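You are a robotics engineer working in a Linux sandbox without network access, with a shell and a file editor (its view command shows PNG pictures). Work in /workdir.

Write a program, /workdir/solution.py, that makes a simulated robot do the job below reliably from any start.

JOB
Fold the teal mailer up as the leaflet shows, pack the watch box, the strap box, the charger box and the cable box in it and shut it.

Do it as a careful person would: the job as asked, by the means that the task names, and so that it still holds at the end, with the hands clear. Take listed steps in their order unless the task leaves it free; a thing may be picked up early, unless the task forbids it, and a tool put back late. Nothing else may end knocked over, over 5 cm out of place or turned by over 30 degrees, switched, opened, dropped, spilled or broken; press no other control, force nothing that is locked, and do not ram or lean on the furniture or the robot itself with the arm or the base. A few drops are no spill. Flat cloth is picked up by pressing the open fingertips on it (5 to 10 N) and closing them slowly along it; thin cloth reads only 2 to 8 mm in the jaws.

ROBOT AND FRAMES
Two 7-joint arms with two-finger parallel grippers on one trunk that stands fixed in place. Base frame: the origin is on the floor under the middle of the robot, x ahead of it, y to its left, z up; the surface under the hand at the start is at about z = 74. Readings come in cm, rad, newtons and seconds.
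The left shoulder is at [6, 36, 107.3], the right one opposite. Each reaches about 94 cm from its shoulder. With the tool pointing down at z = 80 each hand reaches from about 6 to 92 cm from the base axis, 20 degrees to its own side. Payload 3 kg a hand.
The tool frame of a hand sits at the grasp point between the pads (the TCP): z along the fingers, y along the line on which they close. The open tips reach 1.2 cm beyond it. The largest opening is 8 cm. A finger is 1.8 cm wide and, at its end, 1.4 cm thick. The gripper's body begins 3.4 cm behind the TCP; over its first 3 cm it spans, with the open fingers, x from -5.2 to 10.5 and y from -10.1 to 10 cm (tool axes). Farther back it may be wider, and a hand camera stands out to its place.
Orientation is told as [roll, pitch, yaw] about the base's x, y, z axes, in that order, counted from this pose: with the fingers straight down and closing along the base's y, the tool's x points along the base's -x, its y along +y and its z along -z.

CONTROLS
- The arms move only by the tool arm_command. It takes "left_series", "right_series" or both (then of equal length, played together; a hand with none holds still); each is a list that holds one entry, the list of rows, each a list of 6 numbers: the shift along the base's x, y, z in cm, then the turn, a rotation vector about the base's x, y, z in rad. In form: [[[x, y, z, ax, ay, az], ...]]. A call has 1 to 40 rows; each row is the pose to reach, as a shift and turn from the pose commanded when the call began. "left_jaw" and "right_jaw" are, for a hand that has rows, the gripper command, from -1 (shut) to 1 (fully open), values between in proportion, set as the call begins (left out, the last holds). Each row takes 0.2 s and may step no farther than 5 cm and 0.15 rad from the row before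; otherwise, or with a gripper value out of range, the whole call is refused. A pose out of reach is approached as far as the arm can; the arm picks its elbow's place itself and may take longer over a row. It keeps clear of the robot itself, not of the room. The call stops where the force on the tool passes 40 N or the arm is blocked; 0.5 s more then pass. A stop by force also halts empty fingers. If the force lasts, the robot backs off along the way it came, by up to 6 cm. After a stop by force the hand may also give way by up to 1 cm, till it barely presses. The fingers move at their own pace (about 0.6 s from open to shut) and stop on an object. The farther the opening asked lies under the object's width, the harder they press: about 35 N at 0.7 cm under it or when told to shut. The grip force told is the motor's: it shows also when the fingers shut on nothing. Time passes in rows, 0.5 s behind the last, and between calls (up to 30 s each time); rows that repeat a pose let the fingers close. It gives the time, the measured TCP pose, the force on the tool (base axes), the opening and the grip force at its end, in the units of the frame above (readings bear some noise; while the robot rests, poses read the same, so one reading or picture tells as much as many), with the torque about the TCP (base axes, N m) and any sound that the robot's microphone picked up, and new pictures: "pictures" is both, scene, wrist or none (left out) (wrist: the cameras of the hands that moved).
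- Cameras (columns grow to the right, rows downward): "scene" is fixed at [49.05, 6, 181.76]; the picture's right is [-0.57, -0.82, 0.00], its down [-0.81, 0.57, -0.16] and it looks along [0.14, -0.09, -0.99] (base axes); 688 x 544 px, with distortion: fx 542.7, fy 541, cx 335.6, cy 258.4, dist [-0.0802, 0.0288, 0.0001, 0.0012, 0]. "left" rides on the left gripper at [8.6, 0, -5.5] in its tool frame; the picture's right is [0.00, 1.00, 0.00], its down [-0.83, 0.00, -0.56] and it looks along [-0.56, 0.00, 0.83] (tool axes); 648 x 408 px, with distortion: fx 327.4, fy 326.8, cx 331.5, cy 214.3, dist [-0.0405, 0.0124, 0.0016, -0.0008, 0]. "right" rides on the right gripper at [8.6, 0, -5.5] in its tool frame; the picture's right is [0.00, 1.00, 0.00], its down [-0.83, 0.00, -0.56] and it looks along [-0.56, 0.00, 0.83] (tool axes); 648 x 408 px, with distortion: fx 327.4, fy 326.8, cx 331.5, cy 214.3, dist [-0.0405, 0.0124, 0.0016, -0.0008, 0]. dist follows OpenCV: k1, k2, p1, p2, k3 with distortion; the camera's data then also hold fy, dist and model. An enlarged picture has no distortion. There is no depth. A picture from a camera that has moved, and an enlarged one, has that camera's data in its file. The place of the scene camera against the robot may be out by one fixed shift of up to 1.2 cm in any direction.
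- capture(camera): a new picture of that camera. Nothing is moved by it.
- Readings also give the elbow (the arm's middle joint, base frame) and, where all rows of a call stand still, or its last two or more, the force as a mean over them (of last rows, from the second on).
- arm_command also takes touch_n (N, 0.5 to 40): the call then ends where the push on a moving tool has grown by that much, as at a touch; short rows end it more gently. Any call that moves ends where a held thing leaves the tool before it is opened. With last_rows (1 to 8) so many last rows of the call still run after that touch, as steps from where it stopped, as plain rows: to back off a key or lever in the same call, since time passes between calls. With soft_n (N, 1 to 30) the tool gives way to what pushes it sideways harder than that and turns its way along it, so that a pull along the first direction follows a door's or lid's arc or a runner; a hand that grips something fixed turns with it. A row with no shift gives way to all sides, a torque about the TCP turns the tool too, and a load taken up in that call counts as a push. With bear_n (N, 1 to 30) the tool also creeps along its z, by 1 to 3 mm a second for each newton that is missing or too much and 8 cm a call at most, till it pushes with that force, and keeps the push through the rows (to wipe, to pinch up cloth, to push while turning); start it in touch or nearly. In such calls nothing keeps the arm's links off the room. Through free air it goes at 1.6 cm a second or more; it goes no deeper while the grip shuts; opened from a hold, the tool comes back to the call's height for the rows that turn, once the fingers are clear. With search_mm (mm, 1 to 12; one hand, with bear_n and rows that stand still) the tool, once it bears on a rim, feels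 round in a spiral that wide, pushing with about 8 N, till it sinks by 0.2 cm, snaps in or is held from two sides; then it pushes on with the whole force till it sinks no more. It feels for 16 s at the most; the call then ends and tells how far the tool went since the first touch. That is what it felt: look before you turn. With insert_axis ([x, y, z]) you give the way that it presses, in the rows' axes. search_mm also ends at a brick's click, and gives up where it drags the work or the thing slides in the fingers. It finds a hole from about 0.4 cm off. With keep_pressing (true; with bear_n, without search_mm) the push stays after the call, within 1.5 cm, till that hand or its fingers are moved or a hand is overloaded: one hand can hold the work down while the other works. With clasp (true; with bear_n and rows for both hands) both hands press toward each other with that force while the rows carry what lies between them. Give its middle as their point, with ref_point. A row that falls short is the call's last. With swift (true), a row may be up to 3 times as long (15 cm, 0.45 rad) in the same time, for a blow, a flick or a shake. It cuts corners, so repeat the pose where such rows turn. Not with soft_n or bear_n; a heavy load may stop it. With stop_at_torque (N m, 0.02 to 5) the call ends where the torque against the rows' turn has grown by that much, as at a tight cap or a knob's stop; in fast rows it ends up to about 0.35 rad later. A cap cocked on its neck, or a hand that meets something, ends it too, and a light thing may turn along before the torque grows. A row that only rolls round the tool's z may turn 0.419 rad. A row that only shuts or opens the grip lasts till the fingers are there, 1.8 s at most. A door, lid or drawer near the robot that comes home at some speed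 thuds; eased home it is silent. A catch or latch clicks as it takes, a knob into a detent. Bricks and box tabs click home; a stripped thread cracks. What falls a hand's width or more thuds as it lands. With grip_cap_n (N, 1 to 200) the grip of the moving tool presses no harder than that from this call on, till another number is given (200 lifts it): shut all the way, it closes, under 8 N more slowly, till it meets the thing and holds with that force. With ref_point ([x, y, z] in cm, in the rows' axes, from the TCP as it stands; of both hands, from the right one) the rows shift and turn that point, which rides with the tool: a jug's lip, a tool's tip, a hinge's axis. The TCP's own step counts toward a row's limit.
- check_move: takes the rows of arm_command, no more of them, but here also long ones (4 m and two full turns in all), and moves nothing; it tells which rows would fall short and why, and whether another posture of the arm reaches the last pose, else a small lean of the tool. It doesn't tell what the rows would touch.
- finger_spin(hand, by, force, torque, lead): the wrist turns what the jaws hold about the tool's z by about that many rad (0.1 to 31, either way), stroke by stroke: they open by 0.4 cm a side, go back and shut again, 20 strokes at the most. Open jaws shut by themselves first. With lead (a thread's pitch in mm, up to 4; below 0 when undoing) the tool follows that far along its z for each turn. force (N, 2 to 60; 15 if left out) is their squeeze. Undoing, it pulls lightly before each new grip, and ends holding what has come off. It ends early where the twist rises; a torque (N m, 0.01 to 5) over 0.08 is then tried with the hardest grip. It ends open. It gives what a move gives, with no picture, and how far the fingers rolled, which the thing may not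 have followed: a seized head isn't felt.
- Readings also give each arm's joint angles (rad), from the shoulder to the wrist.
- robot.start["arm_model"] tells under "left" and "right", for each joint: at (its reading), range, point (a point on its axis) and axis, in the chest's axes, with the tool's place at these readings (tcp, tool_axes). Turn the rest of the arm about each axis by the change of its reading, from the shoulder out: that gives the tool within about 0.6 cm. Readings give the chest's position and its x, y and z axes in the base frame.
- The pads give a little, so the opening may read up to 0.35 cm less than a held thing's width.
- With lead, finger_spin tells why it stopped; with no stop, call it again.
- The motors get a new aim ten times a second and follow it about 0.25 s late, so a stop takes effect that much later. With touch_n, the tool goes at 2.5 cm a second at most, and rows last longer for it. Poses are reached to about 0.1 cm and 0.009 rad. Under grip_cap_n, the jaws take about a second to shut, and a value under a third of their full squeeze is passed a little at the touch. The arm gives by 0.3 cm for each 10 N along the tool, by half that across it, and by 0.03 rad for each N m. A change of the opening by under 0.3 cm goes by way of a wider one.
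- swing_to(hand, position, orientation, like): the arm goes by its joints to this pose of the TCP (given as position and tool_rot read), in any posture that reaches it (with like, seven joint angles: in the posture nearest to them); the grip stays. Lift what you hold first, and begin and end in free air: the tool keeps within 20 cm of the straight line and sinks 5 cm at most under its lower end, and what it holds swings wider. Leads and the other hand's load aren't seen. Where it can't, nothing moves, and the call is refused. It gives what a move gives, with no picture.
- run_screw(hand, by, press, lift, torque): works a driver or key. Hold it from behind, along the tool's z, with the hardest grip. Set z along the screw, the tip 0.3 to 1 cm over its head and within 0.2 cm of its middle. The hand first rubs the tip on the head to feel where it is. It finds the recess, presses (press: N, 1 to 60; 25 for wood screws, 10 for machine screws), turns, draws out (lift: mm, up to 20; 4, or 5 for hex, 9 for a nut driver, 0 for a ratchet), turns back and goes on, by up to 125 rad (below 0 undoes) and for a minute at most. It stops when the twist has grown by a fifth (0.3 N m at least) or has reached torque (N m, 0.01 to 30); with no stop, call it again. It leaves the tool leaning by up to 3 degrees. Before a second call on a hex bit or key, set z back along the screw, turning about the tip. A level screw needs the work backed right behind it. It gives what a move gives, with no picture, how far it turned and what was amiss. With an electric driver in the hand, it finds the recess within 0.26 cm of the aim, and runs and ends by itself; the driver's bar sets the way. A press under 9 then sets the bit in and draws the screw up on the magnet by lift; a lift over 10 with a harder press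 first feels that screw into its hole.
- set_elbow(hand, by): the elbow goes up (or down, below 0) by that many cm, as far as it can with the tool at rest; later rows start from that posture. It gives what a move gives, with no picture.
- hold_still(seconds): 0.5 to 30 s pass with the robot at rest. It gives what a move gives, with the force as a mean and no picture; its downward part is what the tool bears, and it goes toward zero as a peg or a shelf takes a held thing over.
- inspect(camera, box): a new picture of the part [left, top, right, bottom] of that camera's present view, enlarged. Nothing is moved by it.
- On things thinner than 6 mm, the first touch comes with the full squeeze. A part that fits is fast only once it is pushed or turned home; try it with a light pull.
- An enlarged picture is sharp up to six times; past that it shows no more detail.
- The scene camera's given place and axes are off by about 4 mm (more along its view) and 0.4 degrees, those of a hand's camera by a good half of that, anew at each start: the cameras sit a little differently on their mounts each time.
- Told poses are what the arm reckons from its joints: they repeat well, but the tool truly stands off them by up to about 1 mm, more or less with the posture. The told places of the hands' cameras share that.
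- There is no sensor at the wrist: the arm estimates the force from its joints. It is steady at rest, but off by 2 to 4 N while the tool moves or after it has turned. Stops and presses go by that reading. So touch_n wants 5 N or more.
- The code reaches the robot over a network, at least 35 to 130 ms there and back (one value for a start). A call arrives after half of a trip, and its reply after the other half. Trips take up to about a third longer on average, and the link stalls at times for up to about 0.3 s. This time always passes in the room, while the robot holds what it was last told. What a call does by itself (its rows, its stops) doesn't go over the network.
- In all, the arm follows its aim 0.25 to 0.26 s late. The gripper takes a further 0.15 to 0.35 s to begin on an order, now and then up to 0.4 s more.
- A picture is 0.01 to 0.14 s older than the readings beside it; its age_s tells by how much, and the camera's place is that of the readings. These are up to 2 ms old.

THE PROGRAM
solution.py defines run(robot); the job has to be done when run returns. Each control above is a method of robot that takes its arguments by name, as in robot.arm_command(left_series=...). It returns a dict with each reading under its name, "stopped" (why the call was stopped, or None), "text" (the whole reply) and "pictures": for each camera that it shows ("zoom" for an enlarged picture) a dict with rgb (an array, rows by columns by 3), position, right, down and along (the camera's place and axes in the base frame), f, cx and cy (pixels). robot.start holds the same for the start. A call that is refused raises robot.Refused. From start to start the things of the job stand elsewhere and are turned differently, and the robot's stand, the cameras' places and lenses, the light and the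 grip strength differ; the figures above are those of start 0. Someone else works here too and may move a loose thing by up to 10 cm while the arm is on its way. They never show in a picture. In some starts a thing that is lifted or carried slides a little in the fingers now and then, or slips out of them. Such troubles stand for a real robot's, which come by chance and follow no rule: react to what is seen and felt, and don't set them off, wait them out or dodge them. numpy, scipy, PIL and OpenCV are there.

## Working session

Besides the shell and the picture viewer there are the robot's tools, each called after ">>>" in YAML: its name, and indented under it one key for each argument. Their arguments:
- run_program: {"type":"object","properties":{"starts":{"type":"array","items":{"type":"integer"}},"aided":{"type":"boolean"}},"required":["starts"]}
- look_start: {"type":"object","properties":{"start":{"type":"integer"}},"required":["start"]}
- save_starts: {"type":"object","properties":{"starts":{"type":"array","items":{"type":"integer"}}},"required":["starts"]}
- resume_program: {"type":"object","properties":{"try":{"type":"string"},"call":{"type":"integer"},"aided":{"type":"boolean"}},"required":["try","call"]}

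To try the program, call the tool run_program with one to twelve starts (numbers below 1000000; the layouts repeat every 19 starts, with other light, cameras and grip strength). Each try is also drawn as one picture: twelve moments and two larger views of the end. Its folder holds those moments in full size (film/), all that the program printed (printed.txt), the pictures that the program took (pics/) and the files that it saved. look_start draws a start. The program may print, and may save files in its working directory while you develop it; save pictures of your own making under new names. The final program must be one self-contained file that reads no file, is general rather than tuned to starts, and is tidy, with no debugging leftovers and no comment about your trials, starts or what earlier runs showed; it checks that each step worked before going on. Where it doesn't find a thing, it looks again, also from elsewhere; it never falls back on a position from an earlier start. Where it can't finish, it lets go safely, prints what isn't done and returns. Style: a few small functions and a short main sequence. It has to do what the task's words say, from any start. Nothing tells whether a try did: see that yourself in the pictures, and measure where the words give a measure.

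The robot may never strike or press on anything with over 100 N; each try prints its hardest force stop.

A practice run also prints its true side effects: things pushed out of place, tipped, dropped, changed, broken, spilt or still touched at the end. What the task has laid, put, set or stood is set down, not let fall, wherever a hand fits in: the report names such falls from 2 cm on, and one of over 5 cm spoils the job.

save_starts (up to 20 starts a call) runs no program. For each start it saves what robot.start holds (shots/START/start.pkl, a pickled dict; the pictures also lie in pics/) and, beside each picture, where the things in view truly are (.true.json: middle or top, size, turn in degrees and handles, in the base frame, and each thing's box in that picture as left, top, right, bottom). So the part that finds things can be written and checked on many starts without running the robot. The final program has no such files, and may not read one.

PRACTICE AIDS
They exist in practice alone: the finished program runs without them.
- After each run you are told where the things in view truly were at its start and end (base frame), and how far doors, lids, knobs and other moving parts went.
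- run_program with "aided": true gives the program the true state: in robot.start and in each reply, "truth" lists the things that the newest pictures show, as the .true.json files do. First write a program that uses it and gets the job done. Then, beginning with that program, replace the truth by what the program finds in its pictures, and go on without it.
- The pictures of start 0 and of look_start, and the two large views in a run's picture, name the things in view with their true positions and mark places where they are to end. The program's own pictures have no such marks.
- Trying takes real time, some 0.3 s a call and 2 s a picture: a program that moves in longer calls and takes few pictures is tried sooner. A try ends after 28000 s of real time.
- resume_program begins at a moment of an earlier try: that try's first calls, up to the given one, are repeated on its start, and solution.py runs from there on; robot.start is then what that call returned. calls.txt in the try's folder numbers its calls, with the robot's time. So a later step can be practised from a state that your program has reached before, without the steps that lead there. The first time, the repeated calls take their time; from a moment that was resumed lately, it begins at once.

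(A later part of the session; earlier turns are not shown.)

```bash
cd /workdir; cat dev/c1.py
```

```text
"""Folds a roll-end mailer, packs four small boxes in it and shuts it.

Lengths are in cm and angles in degrees. The mailer's frame lies on the table under the
middle of its base, with x toward the lid and y to the left.
"""
import re

import cv2
import numpy as np
from scipy import ndimage
from scipy.optimize import least_squares
from scipy.spatial.transform import Rotation as Rot

A = np.array
X, Y, Z = np.eye(3)
DOWN = np.diag([-1., 1., -1.])
SIDE = {'left': 1, 'right': -1}
OTHER = {'left': 'right', 'right': 'left'}
TABLE, TIP = 74., 1.22
HX, HY, WALL, CARD, MID = 5.65, 9.3, 5.8, .28, .14
BOXES = {'watch box': (10, 4.8, 1.8), 'strap box': (10, 2.8, 1.6),
         'charger box': (4.6, 4.6, 1.8), 'cable box': (4.6, 3.4, 1.6)}


class Trouble(Exception):
    """A step that did not go as planned."""


# ---------------------------------------------------------------- geometry

def sind(a):
    return np.sin(np.radians(a))


def cosd(a):
    return np.cos(np.radians(a))


def wrap(a, period=360):
    return (a + period / 2) % period - period / 2


def arc(a, b, n=6):
    return np.linspace(a, b, n)


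def turn(axis, angle):
    return cv2.Rodrigues(np.radians(angle) * A(axis, float) / (np.linalg.norm(axis) or 1))[0]


def hand(yaw=0, x=0, y=0):
    """The tool turned by yaw, its wrist then leaning by x and y degrees toward +x and +y."""
    return turn([-y, x, 0], np.hypot(x, y)) @ turn(Z, yaw) @ DOWN


class Frame:
    """A place and a turn on the table."""

    def __init__(self, x, y, yaw):
        self.values = A([x, y, yaw], float)
        self.origin, self.yaw, self.R = A([x, y, TABLE]), yaw, turn(Z, yaw)

    def point(self, p):
        return self.origin + A(p, float) @ self.R.T

    def local(self, p):
        return (p - self.origin) @ self.R

    def pose(self, p, R, tool_point=(0, 0, 0)):
        """The tool's pose that brings tool_point to p, with the tool's axes R."""
        return self.point(A(p, float) - R @ A(tool_point, float)), self.R @ R


def dotted(corners):
    """A closed outline as a row of points."""
    corners = A(corners, float)
    return np.vstack([np.linspace(a, b, int(np.linalg.norm(b - a) / .6) + 1, endpoint=False)
                      for a, b in zip(corners, np.roll(corners, -1, 0))])


def die_cut():
    """Each panel's parent, the way it leads from its crease, and its outline, which begins on the crease."""
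    def both(half):
        return half + [(x, -y) for x, y in half[::-1]]

    def across(half, s):
        return [(x, s * y) for y, x in both(half)]

    panels = {'base': (None, X, both([(-HX, HY), (HX, HY)])),
              'front': ('base', -X, both([(-HX, 9), (-11.45, 9), (-11.45, 1.1), (-10.5, .55)])),
              'back': ('base', X, both([(HX, 9), (11.45, 9)])),
              'lid': ('back', X, both([(11.45, 8.2), (22.35, 8.2)])),
              'flap': ('lid', X, both([(22.35, 7.73), (25.6, 7.73), (26.95, 7.1), (27.58, 5.7)]))}
    ear = [(5.95, 9), (11.25, 9), (11.05, 11.8), (9.65, 14.22), (5.95, 14.22)]
    wing = [(11.7, 8.2), (12.6, 10.1), (14.2, 11.8), (16.3, 13.08), (20.05, 13.08), (21.7, 8.2)]
    for h, s in SIDE.items():
        panels[h + ' front ear'] = 'front', s * Y, [(-x, s * y) for x, y in ear]
        panels[h + ' back ear'] = 'back', s * Y, [(x, s * y) for x, y in ear]
        panels[h + ' wing'] = 'lid', s * Y, [(x, s * y) for x, y in wing]
        panels[h + ' wall'] = 'base', s * Y, across([(HY, 5.78), (15.1, 5.78)], s)
        panels[h + ' rim'] = h + ' wall', s * Y, across([(15.1, 5.35), (15.8, 5.35)], s)
        panels[h + ' lining'] = h + ' rim', s * Y, across([(15.8, 5.35), (21.38, 5.08)], s)
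    return {name: (parent, np.cross(way, Z), dotted([(x, y, MID) for x, y in corners]))
            for name, (parent, way, corners) in panels.items()}


PANELS = die_cut()


def mailer_faces(folds, eye):
    """The outline of each panel's face that is turned toward the eye."""
    tilt = turn(Y, folds.get('tilt', 0))
    moves, faces = {None: (tilt, HX * (X - tilt @ X))}, []
    for name, (parent, axis, rim) in PANELS.items():
        (R, t), S = moves[parent], turn(axis, folds.get(name, 0) + (name == 'back') * folds.get('tilt', 0))
        R, t = moves[name] = R @ S, t + R @ (rim[0] - S @ rim[0])
        face = rim @ R.T + t
        faces.append(face + MID * R[:, 2] * np.sign((eye - face[0]) @ R[:, 2]))
    return faces


def box_faces(size, floor=0):
    """The outlines of a box's top and sides."""
    top = A([(1, 1, 2), (1, -1, 2), (-1, -1, 2), (-1, 1, 2)]) * size / 2 + floor * Z
    foot = top - size[2] * Z
    return [dotted(top)] + [dotted([top[i - 1], top[i], foot[i], foot[i - 1]]) for i in range(4)]


# ---------------------------------------------------------------- vision

SCALE, CORNER = 6, A([28., -66.])
GRID = np.stack([*(np.indices((84 * SCALE, 132 * SCALE)) / SCALE + CORNER[:, None, None]),
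                 np.full((84 * SCALE, 132 * SCALE), TABLE)], -1)


def cell(points):
    """Row and column in the map of the table."""
    return (points[..., :2] - CORNER) * SCALE


def paint(outlines):
    mask = np.zeros(GRID.shape[:2], np.uint8)
    for points in outlines:
        cv2.fillPoly(mask, [np.int32(cell(points)[:, ::-1].clip(-2000, 2000) * 16)], 1, shift=4)
    return mask > 0


def morph(mask, how, size):
    disc = cv2.getStructuringElement(cv2.MORPH_ELLIPSE, (int(size * SCALE) | 1,) * 2)
    return cv2.morphologyEx(np.uint8(mask), how, disc) > 0


def depth_in(mask):
    """How far each cell lies inside the mask."""
    return np.maximum(cv2.distanceTransform(np.uint8(mask), cv2.DIST_L2, 5) - .5, 0) / SCALE


def blobs(mask, least, most):
    """The places that make up each patch of a fitting area."""
    count, labels, stats, _ = cv2.connectedComponentsWithStats(np.uint8(mask))
    return [GRID[labels == i] for i in range(1, count) if least < stats[i, cv2.CC_STAT_AREA] / SCALE ** 2 < most]


class View:
    """A hand camera's picture, laid out as a map of the table and sorted by colour against the wood."""

    def __init__(self, h, picture, fingertips):
        self.h, self.eye, self.picture = h, A(picture['position']), picture
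        self.axes = A([picture['right'], picture['down'], picture['along']]).T
        column, row, ahead = self.pixels(GRID)
        height, width = picture['rgb'].shape[:2]
        last_row = min(height - 2, self.pixels(fingertips)[1] - 6)
        self.seen = ahead & (column > 1) & (column < width - 2) & (row > 1) & (row < last_row)
        rgb = cv2.remap(cv2.GaussianBlur(np.float32(picture['rgb']), (0, 0), .7), column, row, cv2.INTER_LINEAR)
        r, g, b = np.log(rgb + 4).transpose(2, 0, 1)
        shades = A([r - g, b - g, g])
        wood = self.seen & (r - g > .05) & (r - g < .4) & (b - g < -.15)
        wood &= g >= np.median(g[wood])
        self.red, self.blue, self.light = shades - np.median(shades[:, wood], 1)[:, None, None]
        self.masks = {}

    def pixels(self, points):
        p, d = self.picture, (points - self.eye) @ self.axes
        x, y = (np.clip(d[..., i] / np.maximum(d[..., 2], 1), -2, 2) for i in (0, 1))
        k1, k2, p1, p2, k3 = p.get('dist', np.zeros(5))
        r2 = x * x + y * y
        gain = 1 + k1 * r2 + k2 * r2 ** 2 + k3 * r2 ** 3
        x, y = x * gain + 2 * p1 * x * y + p2 * (r2 + 2 * x * x), y * gain + p1 * (r2 + 2 * y * y) + 2 * p2 * x * y
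        return np.float32(p['cx'] + p['f'] * x), np.float32(p['cy'] + p.get('fy', p['f']) * y), d[..., 2] > 1

    def shadow(self, points, values):
        """Where the points show on the map, given the errors of the camera's mount."""
        mount = A([values.get((self.h, i), 0) for i in range(6)])
        rays = ((points - self.eye) @ self.axes - mount[:3]) @ turn(mount[3:], np.linalg.norm(mount[3:])) @ self.axes.T
        return self.eye + rays * (TABLE - self.eye[2]) / np.minimum(rays[:, 2:], -1)

    def sort(self, name):
        """The cells that show the thing, and those that surely do not."""
        if name not in self.masks:
            red, blue, light = self.red, self.blue, self.light
            grey = (abs(red + .17) < .17) & (blue > .15)
            thing = {'mailer': (red < -.36) & (blue < .6), 'cable box': (red < -.3) & (blue > .55),
                     'strap box': red > .25, 'watch box': (light < -.9) & (blue > .12),
                     'charger box': grey & (light > -.15)}[name] & self.seen
            thing = morph(morph(thing, cv2.MORPH_OPEN, .5), cv2.MORPH_CLOSE, .8 if name == 'mailer' else 1.5)
            unsure = morph(grey & ~thing, cv2.MORPH_OPEN, .5)
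            self.masks[name] = thing, self.seen & ~thing & ~unsure
        return self.masks[name]


def outlines(view, name, values):
    """The thing's faces as the view would show them."""
    M = Frame(values['x'], values['y'], values['yaw'])
    faces = mailer_faces(values, M.local(view.eye)) if name == 'mailer' else box_faces(BOXES[name], values['floor'])
    return np.split(view.shadow(M.point(np.vstack(faces)), values), np.cumsum([len(f) for f in faces])[:-1])


def agreement(views, name, values):
    """The area in which the thing would lie on its colour, less that in which it would not."""
    pairs = [(paint(outlines(v, name, values)), *v.sort(name)) for v in views]
    return sum((model & thing).sum() - (model & rest).sum() for model, thing, rest in pairs) / SCALE ** 2


def fit(views, name, values, free):
    """Fits the values named in free (each with its spread) to the thing's edges.

    Returns all values and the share of the edges in view that miss the picture's.
    """
    fields = [depth_in(v.sort(name)[1]) - depth_in(v.sort(name)[0]) for v in views]
    start, spread = A([values.get(k, 0.) for k in free]), A(list(free.values()))

    def moved(steps):
        return {**values, **dict(zip(free, start + steps * spread))}

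    def misses(steps):
        return np.concatenate([ndimage.map_coordinates(field, cell(np.vstack(outlines(v, name, moved(steps)))[rim]).T, order=1)
                               for v, field, rim in zip(views, fields, rims)])

    steps = np.zeros(len(free))
    for tolerance in (1, .3, .12):
        rims = []
        for v in views:
            faces = outlines(v, name, moved(steps))
            inside = depth_in(morph(paint(faces), cv2.MORPH_CLOSE, .8 if name == 'mailer' else 0))
            rims.append(ndimage.map_coordinates(inside + ~v.seen, cell(np.vstack(faces)).T, order=1, cval=1) < .2)
        steps = least_squares(lambda s: np.r_[misses(s), .2 * s], steps, loss='cauchy', f_scale=tolerance, max_nfev=12,
                              jac=lambda s: slopes(lambda t: np.r_[misses(t), .2 * t], s)).x
    off = abs(misses(steps))
    return moved(steps), (off > .45).sum() / max((off > 0).sum(), 1) if (off > 0).sum() > 15 else 1


def slopes(f, at, step=.02):
    here = f(at)
    return A([(f(at + d) - here) / step for d in step * np.eye(len(at))]).T
```

```bash
cd /workdir; cat dev/lib1.py; cat dev/st.py; cat dev/m.py
```

```text
import json, re
import cv2
import numpy as np
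from scipy.spatial.transform import Rotation as Rot

A = np.array
X, Y, Z = np.eye(3)
DOWN = np.diag([-1., 1., -1.])
SIDE = {'left': 1, 'right': -1}
OTHER = {'left': 'right', 'right': 'left'}
TIP = 1.22
TABLE = 74.0
SHORT = {'left':'L','right':'R','inner':'in','outer':'out','wall':'','front':'f','back':'b','ear':'E','lid':'lid','wing':'W','top':'top','tuck':'tuck','flap':''}


class Trouble(Exception):
    pass


def sind(a): return np.sin(np.radians(a))
def cosd(a): return np.cos(np.radians(a))
def unit(v): return A(v, float) / np.linalg.norm(v)
def turn(axis, deg): return Rot.from_rotvec(np.radians(deg) * unit(axis)).as_matrix()


def hand(yaw=0, x=0, y=0):
    """Tool turned by yaw, its wrist then leaning by x and y degrees toward +x and +y."""
    lean = np.hypot(x, y)
    return (turn([-y, x, 0], lean) if lean else np.eye(3)) @ turn(Z, yaw) @ DOWN


def split(R, h):
    """The arguments of hand() that give R, with the yaw inside the wrist's range."""
    up = -R[:, 2]
    lean = np.degrees(np.arccos(np.clip(up[2], -1, 1)))
    x, y = lean * up[:2] / max(np.hypot(*up[:2]), 1e-9)
    flat = hand(0, x, y) @ DOWN
    flat = flat.T @ R @ DOWN
    middle = -70 * SIDE[h]
    return A([(np.degrees(np.arctan2(flat[1, 0], flat[0, 0])) - middle + 180) % 360 - 180 + middle, x, y])


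def tip_corner(R, way, gap=0):
    """The corner of the fingertips (tool frame) that lies farthest along way."""
    corners = A([[a, b, TIP] for a in (-.9, .9) for b in (-1.4 - gap / 2, 1.4 + gap / 2)])
    depth = corners @ R.T @ way
    return corners[depth > depth.max() - .02].mean(0)


class Frame:
    def __init__(self, x, y, yaw):
        self.origin, self.yaw, self.R = A([x, y, TABLE]), yaw, turn(Z, yaw)

    def point(self, p):
        return self.origin + A(p, float) @ self.R.T

    def pose(self, p, R, tool_point=(0, 0, 0)):
        return self.point(A(p, float) - R @ A(tool_point, float)), self.R @ R


class Rig:
    strict = True
    def __init__(s, robot):
        s.robot = robot; s.last = robot.start; s.cmd = {}; s.n = 0; s.ang = {}
        s.f = open('log.txt', 'w')
        for h in SIDE: s.sync(h)
    def log(s, *a):
        print(*a, file=s.f, flush=True)
    def pose(s, h):
        return A(s.last[h + '_position'], float), Rot.from_euler('xyz', s.last[h + '_tool_rot']).as_matrix() @ DOWN
    def sync(s, h): s.cmd[h] = s.pose(h)
    def note(s, tag, hands):
        r = s.last; s.n += 1
        t = f"#{s.n} {tag} t={r.get('time'):.1f}"
        M = truth_frame(s)
        for h in hands:
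            t += f" {h[0].upper()} p={np.round((A(r[h+'_position']) - M.origin) @ M.R, 2).tolist()} F={np.round(A(r[h+'_force']) @ M.R).astype(int).tolist()}" + (f" w={r[h+'_width']}" if r[h+'_width'] > .05 else '')
        bad = ''
        if r.get('stopped'): bad += ' STOP:' + str(r['stopped'])[:90]
        for l in r['text'].split('\n'):
            if 'sound' in l or 'short' in l or 'heard' in l or 'click' in l: bad += ' |' + l[:190]
        tr = r.get('truth') or []; old = dict(s.ang)
        t += bad + ' || '
        for x in tr:
            if 'now' in x:
                k = ''.join(SHORT.get(w, w) for w in x['name'].split()[2:])
                if abs(x['now'] - s.ang.get(k, 0)) > 1.5: t += f"{k}={x['now']:.0f} "; s.ang[k] = x['now']
        for x in tr:
            if x['name'] == 'teal mailer': t += f"M={x['centre'][0]},{x['centre'][1]},{x['yaw']+90:.0f}" + (f" tilt{x['tilt']}" if x["tilt"] else "")
        if tag != '-' or bad: s.log(t)
        else: s.ang = old
    def go(s, left=None, right=None, step=4.0, hold=0, tag='-', **kw):
        paths = {h: (p if isinstance(p, list) else [p]) for h, p in (('left', left), ('right', right)) if p is not None}
        n = max(map(len, paths.values()))
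        knots = {h: [s.cmd[h]] + p + [p[-1]] * (n - len(p)) for h, p in paths.items()}
        spin = {h: [Rot.from_matrix(b[1] @ a[1].T).as_rotvec() for a, b in zip(k, k[1:])] for h, k in knots.items()}
        size = [max(max(np.linalg.norm(k[i + 1][0] - k[i][0]), np.linalg.norm(spin[h][i]) * max(step, 1) / .13) for h, k in knots.items()) + 1e-6 for i in range(n)]
        ends = np.r_[0, np.cumsum(size)]
        m = 1
        while True:
            pace = np.minimum(step, .5 * np.minimum(np.arange(1, m + 1) * 2, np.arange(m, 0, -1) ** 1.5))
            if pace.sum() >= ends[-1]: break
            m += 1
        rows = {h: [] for h in paths}
        for u in np.interp(np.cumsum(pace) / pace.sum() * ends[-1], ends, np.arange(n + 1)):
            i = min(int(u), n - 1); f = u - i
            for h, k in knots.items():
                rows[h].append((k[i][0] + f * (k[i + 1][0] - k[i][0]), Rot.from_rotvec(f * spin[h][i]).as_matrix() @ k[i][1]))
        for h in rows: rows[h] += [rows[h][-1]] * hold
        for i in range(0, len(next(iter(rows.values()))), 40):
            ser = {h + '_series': [[[*map(float, p - s.cmd[h][0]), *map(float, Rot.from_matrix(R @ s.cmd[h][1].T).as_rotvec())] for p, R in r[i:i + 40]]] for h, r in rows.items()}
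            s.last = s.robot.arm_command(**ser, **kw)
            s.note(tag, list(paths))
            for h, r in rows.items():
                s.cmd[h] = r[i:i + 40][-1]
                if s.last['stopped'] or 'bear_n' in kw or 'soft_n' in kw or 'short by' in s.last['text']: s.sync(h)
            miss = [float(a) > .4 or float(b) > .05 for a, b in re.findall(r'short by ([\d.]+) cm and ([\d.]+) rad', s.last['text'])]
            if (s.last['stopped'] and 'touch_n' not in kw and 'left the tool' not in s.last['stopped'] or any(miss)) and s.strict: raise Trouble('stop')
            if s.last['stopped']: break
        return s.last
    def move(s, h, path, jaw=None, **kw):
        if jaw is not None: kw[h + '_jaw'] = float(np.clip(jaw / 4 - 1, -1, 1))
        return s.go(**{h: path}, **kw)
    def route(s, h, goal, top):
        (p, R), (q, S) = s.cmd[h], goal
        a, b = split(R, h), split(S, h)
        z = max(p[2], q[2], TABLE + top)
        knots = [(A([*(p + u * (q - p))[:2], z]), hand(*(a + u * (b - a)))) for u in np.linspace(0, 1, 7)]
        return knots + [goal]
    def travel(s, top=10, jaws={}, tag='-', **goals):
        return s.go(**{h: s.route(h, q, top) for h, q in goals.items()}, **{h + '_jaw': float(w / 4 - 1) for h, w in jaws.items()}, tag=tag)
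    def check(s, tag='', **paths):
        ser = {}
        n = max(len(p) for p in paths.values())
        for h, p in paths.items():
            p = p + [p[-1]] * (n - len(p))
            ser[h + '_series'] = [[[*map(float, q - s.cmd[h][0]), *map(float, Rot.from_matrix(R @ s.cmd[h][1].T).as_rotvec())] for q, R in p]]
        try: t = s.robot.check_move(**ser)['text']
        except s.robot.Refused as e: t = 'REFUSED ' + str(e)
        s.n += 1; s.log('CHECK', tag, t.replace('\n', ' | ')[:600])
    def shift(s, h, d, **kw):
        return s.move(h, (s.cmd[h][0] + A(d), s.cmd[h][1]), **kw)
    def still(s, t, tag='-'):
        s.last = s.robot.hold_still(seconds=t); s.note(tag, []); return s.last
    def snap(s, cam):
        r = s.robot.capture(camera=cam); s.n += 1; return r['pictures'][cam]
    def zoom(s, cam, box):
        r = s.robot.inspect(camera=cam, box=box); s.n += 1; return r['pictures']['zoom']
    def peek(s, half=26):
        c = s.robot.start.get('pictures', {}).get('scene') or getattr(s, 'cam', None) or s.snap('scene')
        s.cam = c
        d = truth_frame(s).point([2, 0, 4]) - A(c['position']); z = d @ A(c['along'])
        u, v, r = c['cx'] + c['f'] * (d @ A(c['right'])) / z, c['cy'] + c['f'] * (d @ A(c['down'])) / z, c['f'] * half / z
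        s.zoom('scene', [max(0, int(u - r)), max(0, int(v - r)), min(int(u + r), c['rgb'].shape[1]), min(int(v + r), c['rgb'].shape[0])])


def truth_frame(g):
    for t in g.last.get('truth') or []:
        if t['name'] == 'teal mailer': g.M = Frame(*t['centre'][:2], t['yaw'] + 90)
    return getattr(g, 'M', Frame(0, 0, 0))


def run(robot):
    g = Rig(robot)
    try: main(g)
    except Trouble as e: g.log('HALT', e); g.peek()


HX, HY, WALL, CARD, MID = 5.65, 9.3, 5.8, .28, .14


def up(pose, dz):
    return pose[0] + dz * Z, pose[1]


def rest_pose(h):
    return A([50, 36 * SIDE[h], 102.]), hand(-40 * SIDE[h])


GRIPS = [((0, 18.5), (0, -18.5)), ((24.8, 0), (-8.3, 0)), ((18, 10.6), (-8.3, -11.3)), ((18, -10.6), (-8.3, 11.3))]


def plan_stroke(M, goal, front=49):
    """The two spots to press and their tracks for the longest stroke toward the goal."""
    hub, best = A([5, 0, 0]), None
    spin = (goal.yaw - M.yaw + 180) % 360 - 180
    for share in np.linspace(1, .1, 10):
        for pair in GRIPS + [p[::-1] for p in GRIPS]:
            left, right = (A([M.point(hub) + u * (goal.point(hub) - M.point(hub)) + turn(Z, M.yaw + u * share * spin) @ ([*p, CARD] - hub)
                              for u in np.linspace(0, 1, 9)]) for p in pair)
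            room = min(min(left[:, 0].min(), right[:, 0].min()) - front - 1.5, (left - right)[:, 1].min() - 22,
                       77 - np.hypot(*(left[:, :2] - [6, 36]).T).max(), 77 - np.hypot(*(right[:, :2] - [6, -36]).T).max())
            score = 10 * min(room, 0) + 10 * share + .1 * room
            if best is None or score > best[0]:
                best = score, dict(left=left, right=right)
    return best[1]


def drag_stroke(g, M, goal, front):
    paths = {}
    for h, track in plan_stroke(M, goal, front).items():
        R = hand(-83 * SIDE[h], -8, 14 * SIDE[h])
        paths[h] = [(p - R @ tip_corner(R, -Z), R) for p in track]
    g.travel(top=6, jaws={'left': 0, 'right': 0}, **{h: up(p[0], 1.5) for h, p in paths.items()})
    g.go(**{h: up(p[0], -.3) for h, p in paths.items()}, step=1, tag='press')
    g.go(**{h: [up(q, -.3) for q in p[1:]] for h, p in paths.items()}, step=.8, tag='drag')
    g.go(**{h: up(g.cmd[h], 4) for h in SIDE}, tag='lifted')


def hold_down(g, h, M, spot, R, force=15, gap=0, top=10, height=CARD):
    pose = M.pose([*spot, CARD], R, tip_corner(R, -Z, gap))
    g.travel(top=top, jaws={h: gap}, **{h: up(pose, height + 1.5)})
    g.move(h, up(pose, .25), step=.7)
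    g.move(h, g.cmd[h], hold=6, bear_n=force, insert_axis=[0, 0, -1], keep_pressing=True, tag='hold')


def let_go(g, h, dz=4):
    g.shift(h, dz * Z, step=2, tag='off')
    g.sync(h)


def press_pose(M, hinge, along, normal, r, R):
    """The fingertips' leading corner on the outer face of a panel, r from its crease."""
    return M.pose(A(hinge, float) + r * along - MID * normal, R, tip_corner(R, normal))


def arc(a, b, n=6):
    return np.linspace(a, b, n)


def edge_pose(M, hinge, reach, a, y, lean, depth, feed):
    """The left finger's side against the front edge of a part that stands at angle a, its tip depth below it."""
    edge = A([hinge - reach * cosd(a) - MID * sind(a) + feed, y, reach * sind(a) + MID * (1 - cosd(a))])
    return M.pose(edge, hand(0, -lean), (-.9, 0, TIP - depth))


def tilt_base(g, M):
    hold_down(g, 'right', M, (7, -1), hand(0, 20, -10), force=13)
    lift = lambda a, feed=.4: edge_pose(M, HX, 2 * HX + WALL, a, 3, 20, 2.6, feed)
    g.travel(top=6, jaws={'left': 0}, left=up(lift(0, -1), 4))
    g.move('left', [lift(0, -1), lift(0)], step=1.5, tag='edge')
    g.move('left', [lift(a) for a in arc(0, 42, 8)], step=2, tag='lift')
    g.move('left', [lift(a, f) for a, f in ((34, .3), (26, 0), (20, -1.5), (20, -4))], step=2, tag='lower')
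    g.shift('right', 1.8 * Z, step=.3, tag='off')
    g.sync('right')


def fold_front(g, M):
    hold_down(g, 'right', M, (-1.3, -2), hand(0, 45, -8), force=16)
    def push(a, feed=.5):
        if a <= 70:
            return edge_pose(M, -HX, WALL, a, 3, 20, np.interp(a, [0, 30, 70], [2.6, 2.6, 1.1]), feed)
        spot = [-HX - 4.7 * cosd(a) - MID * sind(a) + feed * sind(a), 3, MID + 4.7 * sind(a) - MID * cosd(a) + .4 * feed * cosd(a)]
        return M.pose(spot, hand(0, -np.interp(a, [70, 120], [20, 30])), (-.9, 0, TIP))
    g.travel(top=6, left=up(push(0, -1), 4))
    g.move('left', [push(0, -1), push(0)], step=1.5, tag='edge')
    g.move('left', [push(a) for a in arc(0, 70, 8)], step=1, tag='70')
    g.move('left', [push(a) for a in arc(80, 140, 7)], step=1, tag='140')
    g.still(6, 'held')
    g.move('left', [push(a, 0) for a in arc(130, 80, 6)] + [push(70, -2), up(push(70, -2), 5)], step=1.5, tag='back')


def back_pose(M, a, feed=.1):
    """The right finger behind the back wall or lid when they stand at angle a."""
    along, normal = A([cosd(a), 0, sind(a)]), A([-sind(a), 0, cosd(a)])
    r = np.interp(a, [90, 100, 120, 135, 145], [21.9, 19.5, 12.5, 7.5, 5])
    spot = [HX, 2, MID] + r * along - MID * normal - feed * X - np.interp(a, [90, 100], [2.3, 0]) * Z
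    R = hand(0, np.interp(a, [90, 120, 145, 160], [0, 33, 25, 10]))
    return M.pose(spot, R, (.9, 0, TIP))


def fold_back(g, M):
    hold_down(g, 'left', M, (0, 18), hand(-90, 0, 16), force=15, gap=6.5)
    let_go(g, 'right')
    push = lambda a, feed=.1: back_pose(M, a, feed)
    g.travel(top=10, right=up(push(13, -1.2), 5))
    g.move('right', [push(13, -1.2), push(13, -.2)], step=1.5, tag='edge')
    g.move('right', [push(a, .3) for a in arc(20, 90, 8)], step=2.5, tag='90')
    g.move('right', [push(a) for a in arc(100, 135, 8)], step=2.5, tag='135')
    g.move('right', [push(a) for a in arc(140, 152, 3)], step=1, tag='152')
    g.still(6, 'held')
    g.move('right', [push(a) for a in arc(145, 90, 12)] + [push(75, -2), up(push(75, -2), 5)], step=3, tag='back')
    let_go(g, 'left')


def front_grip(M, s):
    return M.pose([-HX, 6.2 * s, 4.5], hand(-90 * s, 0, 22 * s))


def take_front(g, M, h, grip=None, top=12):
    grip = grip or front_grip(M, SIDE[h])
    g.travel(top=top, jaws={h: 4.5}, **{h: (grip[0] - 5 * grip[1][:, 2], grip[1])})
    g.move(h, grip, step=2)
    g.move(h, grip, jaw=0, hold=3, tag='pinch')


def leave_front(g, h):
    g.move(h, up(g.cmd[h], .25), jaw=3, hold=2)
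    g.shift(h, -6 * g.cmd[h][1][:, 2], tag='free')


def carry(g, h, M, goal):
    g.move(h, [up(front_grip(Frame(*(A([*M.origin[:2], M.yaw]) * (1 - u) + u * A([*goal.origin[:2], goal.yaw]))), SIDE[h]), .1)
               for u in arc(0, 1)], step=1.5, tag='carried')
    g.move(h, up(front_grip(goal, SIDE[h]), -.25), step=1, tag='pressed')


def corner(R, way, lo=-1.4, hi=1.4):
    """The place (tool frame) where a fingertip that spans lo to hi in y meets a plane ahead of it."""
    points = A([[x, y, z] for x in (-.9, .9) for y in (lo, hi) for z in (0, TIP)])
    weight = np.exp(points @ R.T @ way / .12)
    return weight @ points / weight.sum()


def ear_pose(M, s, e, a, gap=0):
    """The finger that has turned the ear on side s of the front (e = -1) or back (e = 1) wall by a."""
    along, normal = A([-e * sind(a), s * cosd(a), 0]), A([-e * cosd(a), -s * sind(a), 0])
    spot = A([e * HX, 9 * s, 3]) + (4 + .15 * e) * along - MID * normal
    if e < 0:
        R = hand(s * np.interp(a, [100, 150], [0, 25]), 0, 15 * s)
        return M.pose(spot, R, corner(R, normal))
    yaw, x, y = (np.interp(a, [0, 70, 132], v) for v in ([145, 93, 10], [30, 8, -22], [17, 35, 30]))
    R = hand(-s * yaw, x, s * y)
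    return M.pose(spot, R, corner(R, normal, s * gap / 2, s * (gap / 2 + 1.4)))


def away(pose, d):
    return pose[0] - d * pose[1][:, 2], pose[1]


def fold_ears(g, M, h):
    s = SIDE[h]
    start = ear_pose(M, s, 1, -32, 7.6)
    g.travel(top=24, jaws={h: 7.6}, **{h: away(start, 9)})
    g.move(h, start, step=2, tag='at ear')
    g.move(h, [ear_pose(M, s, 1, a, 7.6) for a in arc(-15, 40, 5)], step=1.5, tag='bE40')
    g.move(h, [ear_pose(M, s, 1, a, 2.5) for a in arc(55, 132, 7)], jaw=2.5, step=1.5, tag='bE132')
    g.still(6, 'held')
    g.move(h, [ear_pose(M, s, 1, a, 2.5) for a in arc(120, 60, 5)] + [away(ear_pose(M, s, 1, 60, 2.5), 7)], step=2, tag='back')
    start = ear_pose(M, s, -1, -28)
    g.travel(top=9, jaws={h: 0}, **{h: start})
    g.move(h, [ear_pose(M, s, -1, a) for a in arc(-10, 146, 12)], step=1.5, tag='fE146')
    g.still(6, 'held')
    g.move(h, [ear_pose(M, s, -1, a) for a in arc(130, 70, 5)] + [up(ear_pose(M, s, -1, 70), 5)], step=2, tag='back')


def tipped(M, pose, s, a):
    """The pose when the mailer is lifted a little and tipped about the edge of its base opposite to side s."""
    R, pivot = turn(M.R @ X, s * a), M.point([0, -s * HY, 0])
    return pivot + R @ (pose[0] - pivot) + (.11 * a - .25) * Z, R @ pose[1]


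def lift_pose(M, s, a, tip=0, feed=.5):
    """The finger's side under the free edge of the side panel that stands at a while the base is tipped."""
    u = np.clip((a - 48) / 22, 0, 1)
    R = hand(-90 * s * (1 - u), 0, s * (28 - 8 * u))
    inward = R.T @ [0, -s, 0]
    side = np.clip(inward * 4, -1, 1) * [.9, 1.4, 0] + [0, 0, TIP - 2.6 + 1.1 * u]
    return M.pose([-.8 * u, s * (2 * HY * cosd(tip) - HY + 12.08 * cosd(a) + MID * sind(a) - feed),
                   2 * HY * sind(tip) + 12.08 * sind(a)], R, side)


def roll_side(g, M, h):
    s, holder = SIDE[h], OTHER[h]
    grip = front_grip(M, -s)
    def finger(y, z, lean, gap=0, inset=1.4, depth=0):
        return M.pose([-.8, s * y, z], hand(0, 0, lean * s), (0, -s * (gap / 2 + inset), TIP - depth))
    g.travel(top=24, jaws={h: 0}, **{h: lift_pose(M, s, 7, 10, -2.5)})
    g.move(holder, [tipped(M, grip, s, a) for a in arc(0, 11, 3)], step=1, tag='tipped')
    g.move(h, lift_pose(M, s, 7, 10), step=1, tag='edge')
    g.move(h, [lift_pose(M, s, a, 10) for a in (16, 25)], step=1, tag='25')
    g.go(**{holder: [tipped(M, grip, s, t) for t in (7, 3.5, 0)], h: [lift_pose(M, s, a, t) for a, t in ((33, 7), (41, 3.5), (48, 0))]}, step=1, tag='48')
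    g.move(h, [lift_pose(M, s, a) for a in arc(52, 70, 6)], step=1.5, tag='70')
    g.move(h, [finger(HY + 10.6 * cosd(a) - .2, 10.6 * sind(a), 20) for a in (80, 90)], step=1.5, tag='90')
    lock_side(g, M, h)


def lock_side(g, M, h):
    s = SIDE[h]
    def finger(y, z, lean, gap=0, inset=1.4):
        return M.pose([-.8, s * y, z], hand(0, 0, lean * s), (0, -s * (gap / 2 + inset), TIP))
    def bend(b, gap):
        return finger(HY - 4.7 * sind(b) + MID * cosd(b) - .3, 5.94 + 4.7 * cosd(b) + MID * sind(b), 20 * max(0, 1 - b / 70), gap)
    g.move(h, [bend(b, 4.6) for b in arc(25, 70, 4)], jaw=4.6, step=1.5, tag='b70')
    g.move(h, [finger(5.2, z, 0, 4.6, 0) for z in (6.5, 3.6)] + [finger(6.5, 2.3, 0, 4.6, 0)], step=1, tag='b150')
    def press(y, gap, done):
        for _ in range(10):
            g.move(h, finger(y, min(g.pose(h)[0][2] - TABLE - TIP, 1.9) - 1.4, 0, gap, 0), step=.4, hold=10, tag='press')
            if done():
                return True
    press(6.5, 4.6, lambda: g.pose(h)[0][2] < TABLE + 2.9)
    g.move(h, [finger(6.5, 2, 0, 4.6, 0), finger(7.6, 2, 0, 2.4, 0)], jaw=2.4, step=1, tag='b165')
    g.move(h, finger(8.52, 2, 0, .92, 0), jaw=.8, step=1, hold=6, tag='squeeze')
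    press(8.52, .92, lambda: 'click' in str(g.last.get('heard')))
    g.move(h, finger(7.6, 1.7, 0, 2.8, 0), jaw=3.5, hold=3, tag='open')
    press(7.6, 2.8, lambda: g.pose(h)[0][2] < TABLE + 2.72)
    g.shift(h, 7 * Z, tag='up')


def nudge_lid(g, M, h):
    s = SIDE[h]
    push = lambda x: M.pose([x, 11 * s, 12.5], hand(-90 * s, 0, 25 * s), (0, -1.4 * s, TIP))
    g.travel(top=24, jaws={h: 0}, **{h: push(12)})
    g.move(h, push(4.6), step=1.5, hold=3, tag='nudged')
    g.move(h, push(8), step=2, tag='off')


def wing_pose(M, s, a, gap=6.5):
    """The front finger that has turned the lid's wing by a; the rear finger stays behind the lid."""
    along, normal = A([-sind(a), s * cosd(a), 0]), A([-cosd(a), -s * sind(a), 0])
    R = hand(-90 * s, 0, 72 * s)
    return M.pose(A([HX + .3, 8.2 * s, 11.3]) + 3.9 * along - MID * normal, R, corner(R, normal, -s * gap / 2, -s * (gap / 2 + 1.4)))


def fold_wing(g, M, h):
    s = SIDE[h]
    start = wing_pose(M, s, -30)
    g.travel(top=24, jaws={h: 6.5}, **{h: away(start, 6)})
    g.move(h, start, step=2, tag='at wing')
    for a0, a1 in ((-10, 40), (55, 90), (105, 135)):
        g.move(h, [wing_pose(M, s, a) for a in arc(a0, a1, 4)], step=1.5, tag=f'W{a1}')
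    g.move(h, M.pose([HX, 5.3 * s, 11.3], hand(-90 * s, 0, 72 * s), (0, 0, TIP)), jaw=1.05, step=1.5, hold=4, tag='squeezed')
    g.still(5, 'held')
    g.move(h, [wing_pose(M, s, a) for a in arc(135, 80, 4)] + [away(wing_pose(M, s, 80), 7)], jaw=6.5, step=1.5, tag='back')


def flap_pose(M, s, a, tilt):
    """The grip on the flap, tilted forward, while the lid leans back by a."""
    T = turn(Y, -tilt)
    return M.pose(A([HX + .3 + 10.9 * sind(a), 4.3 * s, WALL + MID + 10.9 * cosd(a)]) + 2.5 * T[:, 2], T @ hand(-90 * s, 0, 10 * s))


def open_lid(g, M, h):
    s = SIDE[h]
    g.travel(top=27, jaws={h: 6}, **{h: away(flap_pose(M, s, 0, 0), 5)})
    g.move(h, flap_pose(M, s, 0, 0), step=2)
    g.move(h, g.cmd[h], jaw=0, hold=4, tag='pinch')
    for a0, a1 in ((5, 20), (30, 50), (60, 80), (90, 104)):
        g.move(h, [flap_pose(M, s, a, np.interp(a, [0, 15, 104], [0, 12, 0])) for a in arc(a0, a1, 3)], step=1.5, tag=f'lid{a1}')
    g.still(6, 'held')
    g.move(h, [flap_pose(M, s, a, 0) for a in arc(95, 60, 4)], step=1.5, tag='back')
    g.move(h, g.cmd[h], jaw=6, hold=3)
    g.move(h, away(g.cmd[h], 6), tag='free')


def centre_grip(M, s):
    return M.pose([-HX, 2.6 * s, 4.5], hand(-90 * s, 0, 10 * s))


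PLACES = {'strap': (-.7, 0, 3.75, 90, 7), 'charger': (3.05, 3, 3.1, 0, 5), 'cable': (2.9, -3, 3.1, 0, 5), 'watch': (.6, 0, 4.6, 90, 11)}


def pack(g, M, name, x, y, yaw, width, height):
    h = 'left' if y > 0 else 'right'
    s = SIDE[h]
    px, py, pz, turned, lean = PLACES[name]
    yaw = (yaw + 90 + 45 * s) % 180 - 90 - 45 * s
    grip = A([x, y, TABLE + height - .9 + TIP]), hand(yaw)
    g.travel(top=24, jaws={h: min(8, width + 3)}, **{h: up(grip, 3)})
    g.move(h, grip, step=1.5)
    g.move(h, grip, jaw=0, hold=5, tag='grip')
    g.move(h, up(grip, 4), hold=5, tag='lifted')
    goal = M.pose([px, py, pz], hand(-turned * s, -lean))
    g.travel(top=24, **{h: up(goal, 6)})
    g.move(h, goal, step=1.2, tag='down')
    g.move(h, goal, jaw=width + .5, hold=4, tag='released')
    g.move(h, up(goal, 8), step=2, tag='up')
    g.travel(top=24, **{h: rest_pose(h)})


def side_hold(M, s):
    return M.pose([0, 9.05 * s, 6.1], hand(90 * s, 0, 74 * s), (-.9, 0, TIP))


def hold_side(g, M, h, force=16):
    s = SIDE[h]
    pose = side_hold(M, s)
    g.travel(top=24, jaws={h: 6}, **{h: (pose[0] + M.R @ [0, 4 * s, 3], pose[1])})
    g.move(h, [up(pose, 1.2), up(pose, .25)], step=1.2)
    g.move(h, g.cmd[h], hold=6, bear_n=force, insert_axis=[0, 0, -1], keep_pressing=True, tag='hold')


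def on_lid(a, r, flap=0, e=0):
    """The outer face of the lid, shut by a, r from its hinge; or of its flap, bent by flap, e farther on."""
    return A([HX, 0, WALL + MID]) + turn(Y, -a) @ (r * Z + turn(Y, -flap) @ [MID, 0, e])


def tuck_flap(M, s, a, flap):
    """The front finger on the flap: first its outer edge, then, as the flap turns under it, the inner one."""
    outer = 1.4 * (a + flap < 90)
    return M.pose(on_lid(a, 10.9, flap, 2.5 + outer), hand(-90 * s, -np.interp(a, [-55, -25, 50, 71], [14, 0, 0, 20])), (0, -s * (2.2 + outer), TIP))


def press_lid(M, s, a):
    return M.pose(on_lid(a, 8.8), hand(-90 * s), (0, s * 4, TIP))


def shut_lid(g, M, h):
    s = SIDE[h]
    tuck = lambda a: tuck_flap(M, s, a, np.interp(a, [-55, -40, -15, 10, 64, 71], [59, 80, 104, 116, 116, 109]))
    start = tuck(-55)
    g.travel(top=24, jaws={h: 4.4}, **{h: (start[0] + M.R @ [2.5, 0, 0], start[1])})
    for a0, a1 in ((-55, -30), (-20, 0), (10, 30), (35, 50), (54, 62), (64, 71)):
        g.move(h, [tuck(a) for a in arc(a0, a1, 4)], step=1.5, tag=f'lid{a1}')
    g.peek(14)
    g.move(h, press_lid(M, s, 68), jaw=8, step=1, tag='open')
    g.move(h, [press_lid(M, s, a) for a in arc(74, 95, 4)], step=.8, tag='shut')
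    g.still(5, 'held')
    g.shift(h, 8 * Z, step=1, tag='up')

def main(g):
    M = Frame(59.7, 0, 0)
    shut_lid(g, M, 'right')
    let_go(g, 'left')
    g.travel(top=24, left=rest_pose('left'), right=rest_pose('right'), tag='rest')
    g.still(10, 'end')
    g.peek(14)
```

```bash
cd /workdir; cat /tmp/v1.py; echo ------; cat tools.py; echo ------; cat dev/kin.py; echo -----; cat dev/lay.py; cat mont.py; cat lg.sh; ls runs | tail -5; ls runs/051*/ | head -20
```

```text
import sys,time,pickle,json,glob; sys.path.insert(0,'/workdir/dev')
from c1 import *
def views(i):
    d=pickle.load(open(f'/workdir/shots/{i}/start.pkl','rb')); T={}
    for f in glob.glob(f'/workdir/shots/{i}/pics/*.true.json'): T.update({t['name']:t for t in json.load(open(f))['things']})
    V=[]
    for h in SIDE:
        R=Rot.from_euler('xyz',d[h+'_tool_rot']).as_matrix()@DOWN
        V.append(View(h,d['pictures'][h],A(d[h+'_position'])+R@[.9,0,TIP]))
    return V,T
if __name__=='__main__':
  res=[]
  for i in list(range(19))+list(range(100,120)):
    t0=time.time(); V,T=views(i); t1=time.time(); t=T['teal mailer']
    val=dict(x=t['centre'][0]+1.5,y=t['centre'][1]-1,yaw=t['yaw']+94)
    free=dict(x=5,y=5,yaw=10,**{}); free.update({(h,k):.25 for h in SIDE for k in range(6)})
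    v,m=fit(V,'mailer',val,free)
    s=f"{i} {t1-t0:.1f} {time.time()-t1:.1f}s d=({v['x']-t['centre'][0]:.2f},{v['y']-t['centre'][1]:.2f},{wrap(v['yaw']-t['yaw']-90):.1f}) m={m:.2f} "
    for w in V:
        o=np.vstack(outlines(w,'mailer',v)); f=depth_in(w.sort('mailer')[1])-depth_in(w.sort('mailer')[0])
        r=ndimage.map_coordinates(f,cell(o).T,order=1); res.append(np.where(r==0,np.nan,r))
    for n in BOXES:
        if n in T:
            b=T[n]; q,m=fit(V,n,dict(v,x=b['centre'][0]+.6,y=b['centre'][1]-.5,yaw=b['yaw']+6,floor=0),dict(x=3,y=3,yaw=15))
            s+=f"| {n[:2]} {q['x']-b['centre'][0]:.2f},{q['y']-b['centre'][1]:.2f},{wrap(q['yaw']-b['yaw']):.0f} m{m:.1f} "
    print(s)
  np.save('/tmp/res.npy',np.nanmedian(A(res),0))
------
import cv2, json, numpy as np, glob
def load(path):
    p=json.load(open(path.replace('.png','.json')))
    p={k:(np.array(v) if isinstance(v,list) else v) for k,v in p.items()}
    p['rgb']=cv2.imread(path)[:,:,::-1].copy()
    return p
def project(p,P):
    d=np.asarray(P,float)-p['position']
    z=d@p['along']; x=d@p['right']/z; y=d@p['down']/z
    if 'dist' in p:
        k1,k2,p1,p2,k3=p['dist']; r2=x*x+y*y; g=1+k1*r2+k2*r2*r2+k3*r2**3
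        x,y=x*g+2*p1*x*y+p2*(r2+2*x*x), y*g+p1*(r2+2*y*y)+2*p2*x*y
    return np.stack([p['cx']+p['f']*x,p['cy']+p.get('fy',p['f'])*y],-1)
def ortho(p,x0,x1,y0,y1,z,s):
    xs=x1-(np.arange(int((x1-x0)*s)))/s; ys=y1-(np.arange(int((y1-y0)*s)))/s
    X,Y=np.meshgrid(xs,ys,indexing='ij')
    uv=project(p,np.stack([X,Y,np.full_like(X,z)],-1)).astype(np.float32)
    h,w=p['rgb'].shape[:2]
    m=np.minimum(np.minimum(uv[...,0],w-1-uv[...,0]),np.minimum(uv[...,1],h-1-uv[...,1]))
    return cv2.remap(p['rgb'],uv[...,0],uv[...,1],cv2.INTER_LINEAR),m
------
import pickle, numpy as np, sys
sys.path.insert(0,'/workdir/dev')
from lib1 import *
D=pickle.load(open('/workdir/shots/13/start.pkl','rb')); AM=D['arm_model']; CH=A(D['chest position'])
def fk(h,q):
    m=AM[h]; R=np.eye(3); t=np.zeros(3); pts=[]; axs=[]
    for i in range(7):
        p,a=A(m['point'][i]),unit(m['axis'][i])
        pts.append(R@p+t+CH); axs.append(R@a)
        S=Rot.from_rotvec(a*(q[i]-m['at'][i])).as_matrix()
        t=t+R@(p-S@p); R=R@S
    T=A(m['tool_axes']).T
    return R@A(m['tcp'])+t+CH, R@T, A(pts), A(axs)
def ik(h,p,R,q=None,q3=0.08):
    m=AM[h]; q=A(m['at']) if q is None else q.copy()
    p0,R0,_,_=fk(h,q); a,b=split(R0,h),split(R,h)
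    for u in list(np.linspace(0,1,12)[1:])+[1]*8:
        pt,Rt=p0+u*(p-p0),hand(*(a+u*(b-a)))
        for _ in range(3):
            pc,Rc,pts,axs=fk(h,q)
            e=np.r_[(pt-pc)/30,Rot.from_matrix(Rt@Rc.T).as_rotvec()]
            J=np.vstack([np.cross(axs,pc-pts).T/30,axs.T])
            Ji=J.T@np.linalg.inv(J@J.T+1e-4*np.eye(6))
            n=np.zeros(7); n[2]=(q3-q[2])*.5; n[4]=-q[4]*.1
            q=q+np.clip(Ji@e+(np.eye(7)-Ji@J)@n,-.3,.3)
    pc,Rc,pts,_=fk(h,q); r=A(m['range'])
    return q,np.linalg.norm(pc-p),np.minimum(q-r[:,0],r[:,1]-q),pts
if __name__=='__main__':
    for cx,cy,yaw in [(57,0,-28),(62,0,-28),(62,-5,-45),(60,0,-60),(60,-5,-60),(60,-5,-75),(60,-5,-90),(64,0,0)]:
        M=Frame(cx,cy,yaw); out=[]
        for lean in (0,25,35,45,55):
            q,e,mg,pts=ik('left',*M.pose([-12,3,2],hand(0,-lean)))
            out.append(f'{lean}:j6={q[5]:.2f} m{mg.argmin()+1}={mg.min():.2f}'+('!' if e>.1 else ''))
        print((cx,cy,yaw),*out)
-----
import sys; sys.path.insert(0,'.')
from tools import *
import pickle
tiles=[]
for k in range(19):
    p=load(f'shots/{k}/pics/000_scene.png')
    im,m=ortho(p,35,110,-55,58,74,2.8); im=im[:,:,::-1].copy(); im[m<0]=0
    tr=json.load(open(f'shots/{k}/pics/000_scene.true.json'))
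    tr=tr if isinstance(tr,list) else tr['things']
    def px(x,y): return int((58-y)*2.8),int((110-x)*2.8)
    for x in (45,57,85): cv2.line(im,px(x,58),px(x,-55),(255,255,255),1)
    for y in (-33,0,37): cv2.line(im,px(35,y),px(110,y),(255,255,255),1)
    for t in tr:
        if t['name'].endswith(' box') and 'goal' not in t['name']: cv2.circle(im,px(*t['centre'][:2]),4,(0,0,255),-1)
    cv2.putText(im,str(k),(4,20),0,.7,(0,255,255),2); tiles.append(im)
tiles.append(tiles[0]*0)
cv2.imwrite('view/a.png',np.vstack([np.hstack(tiles[i:i+5]) for i in range(0,20,5)]))
import sys,cv2,glob,numpy as np,os
# usage: mont.py run cols width pattern...
run=sorted(glob.glob('runs/*'))[-1] if sys.argv[1]=='last' else glob.glob('runs/%s*'%sys.argv[1])[0]
cols=int(sys.argv[2]); W=int(sys.argv[3])
fs=[]
for p in sys.argv[4:]: fs+=sorted(glob.glob(os.path.join(run,p)))
fs=[f for f in fs if not os.path.basename(f).startswith('000_')]
ims=[]
for f in fs:
    im=cv2.imread(f); im=cv2.resize(im,(W,int(im.shape[0]*W/im.shape[1])),interpolation=cv2.INTER_AREA)
    cv2.putText(im,os.path.basename(f)[:-4],(4,16),0,.55,(0,255,255),2); ims.append(im)
rows=[]
for i in range(0,len(ims),cols):
    r=ims[i:i+cols]; H=max(x.shape[0] for x in r)
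    r=[np.pad(x,((0,H-x.shape[0]),(0,0),(0,0))) for x in r]
    while len(r)<cols: r.append(np.zeros_like(r[0]))
    rows.append(np.hstack(r))
cv2.imwrite('view/a.png',np.vstack(rows)); print(len(ims))
d=$(ls -d /workdir/runs/* | tail -1); echo $d; sed -e 's/ r=\[[^]]*\]//g' -e 's/, /,/g' -e 's/ |[a-z_]*joint[^|]*//g' $d/log.txt | cut -c1-${1:-260}
047_start13
048_start13
049_start13
050_start13
051_start13
calls.txt
film
film.png
log.txt
pics
printed.txt
solution.py
```

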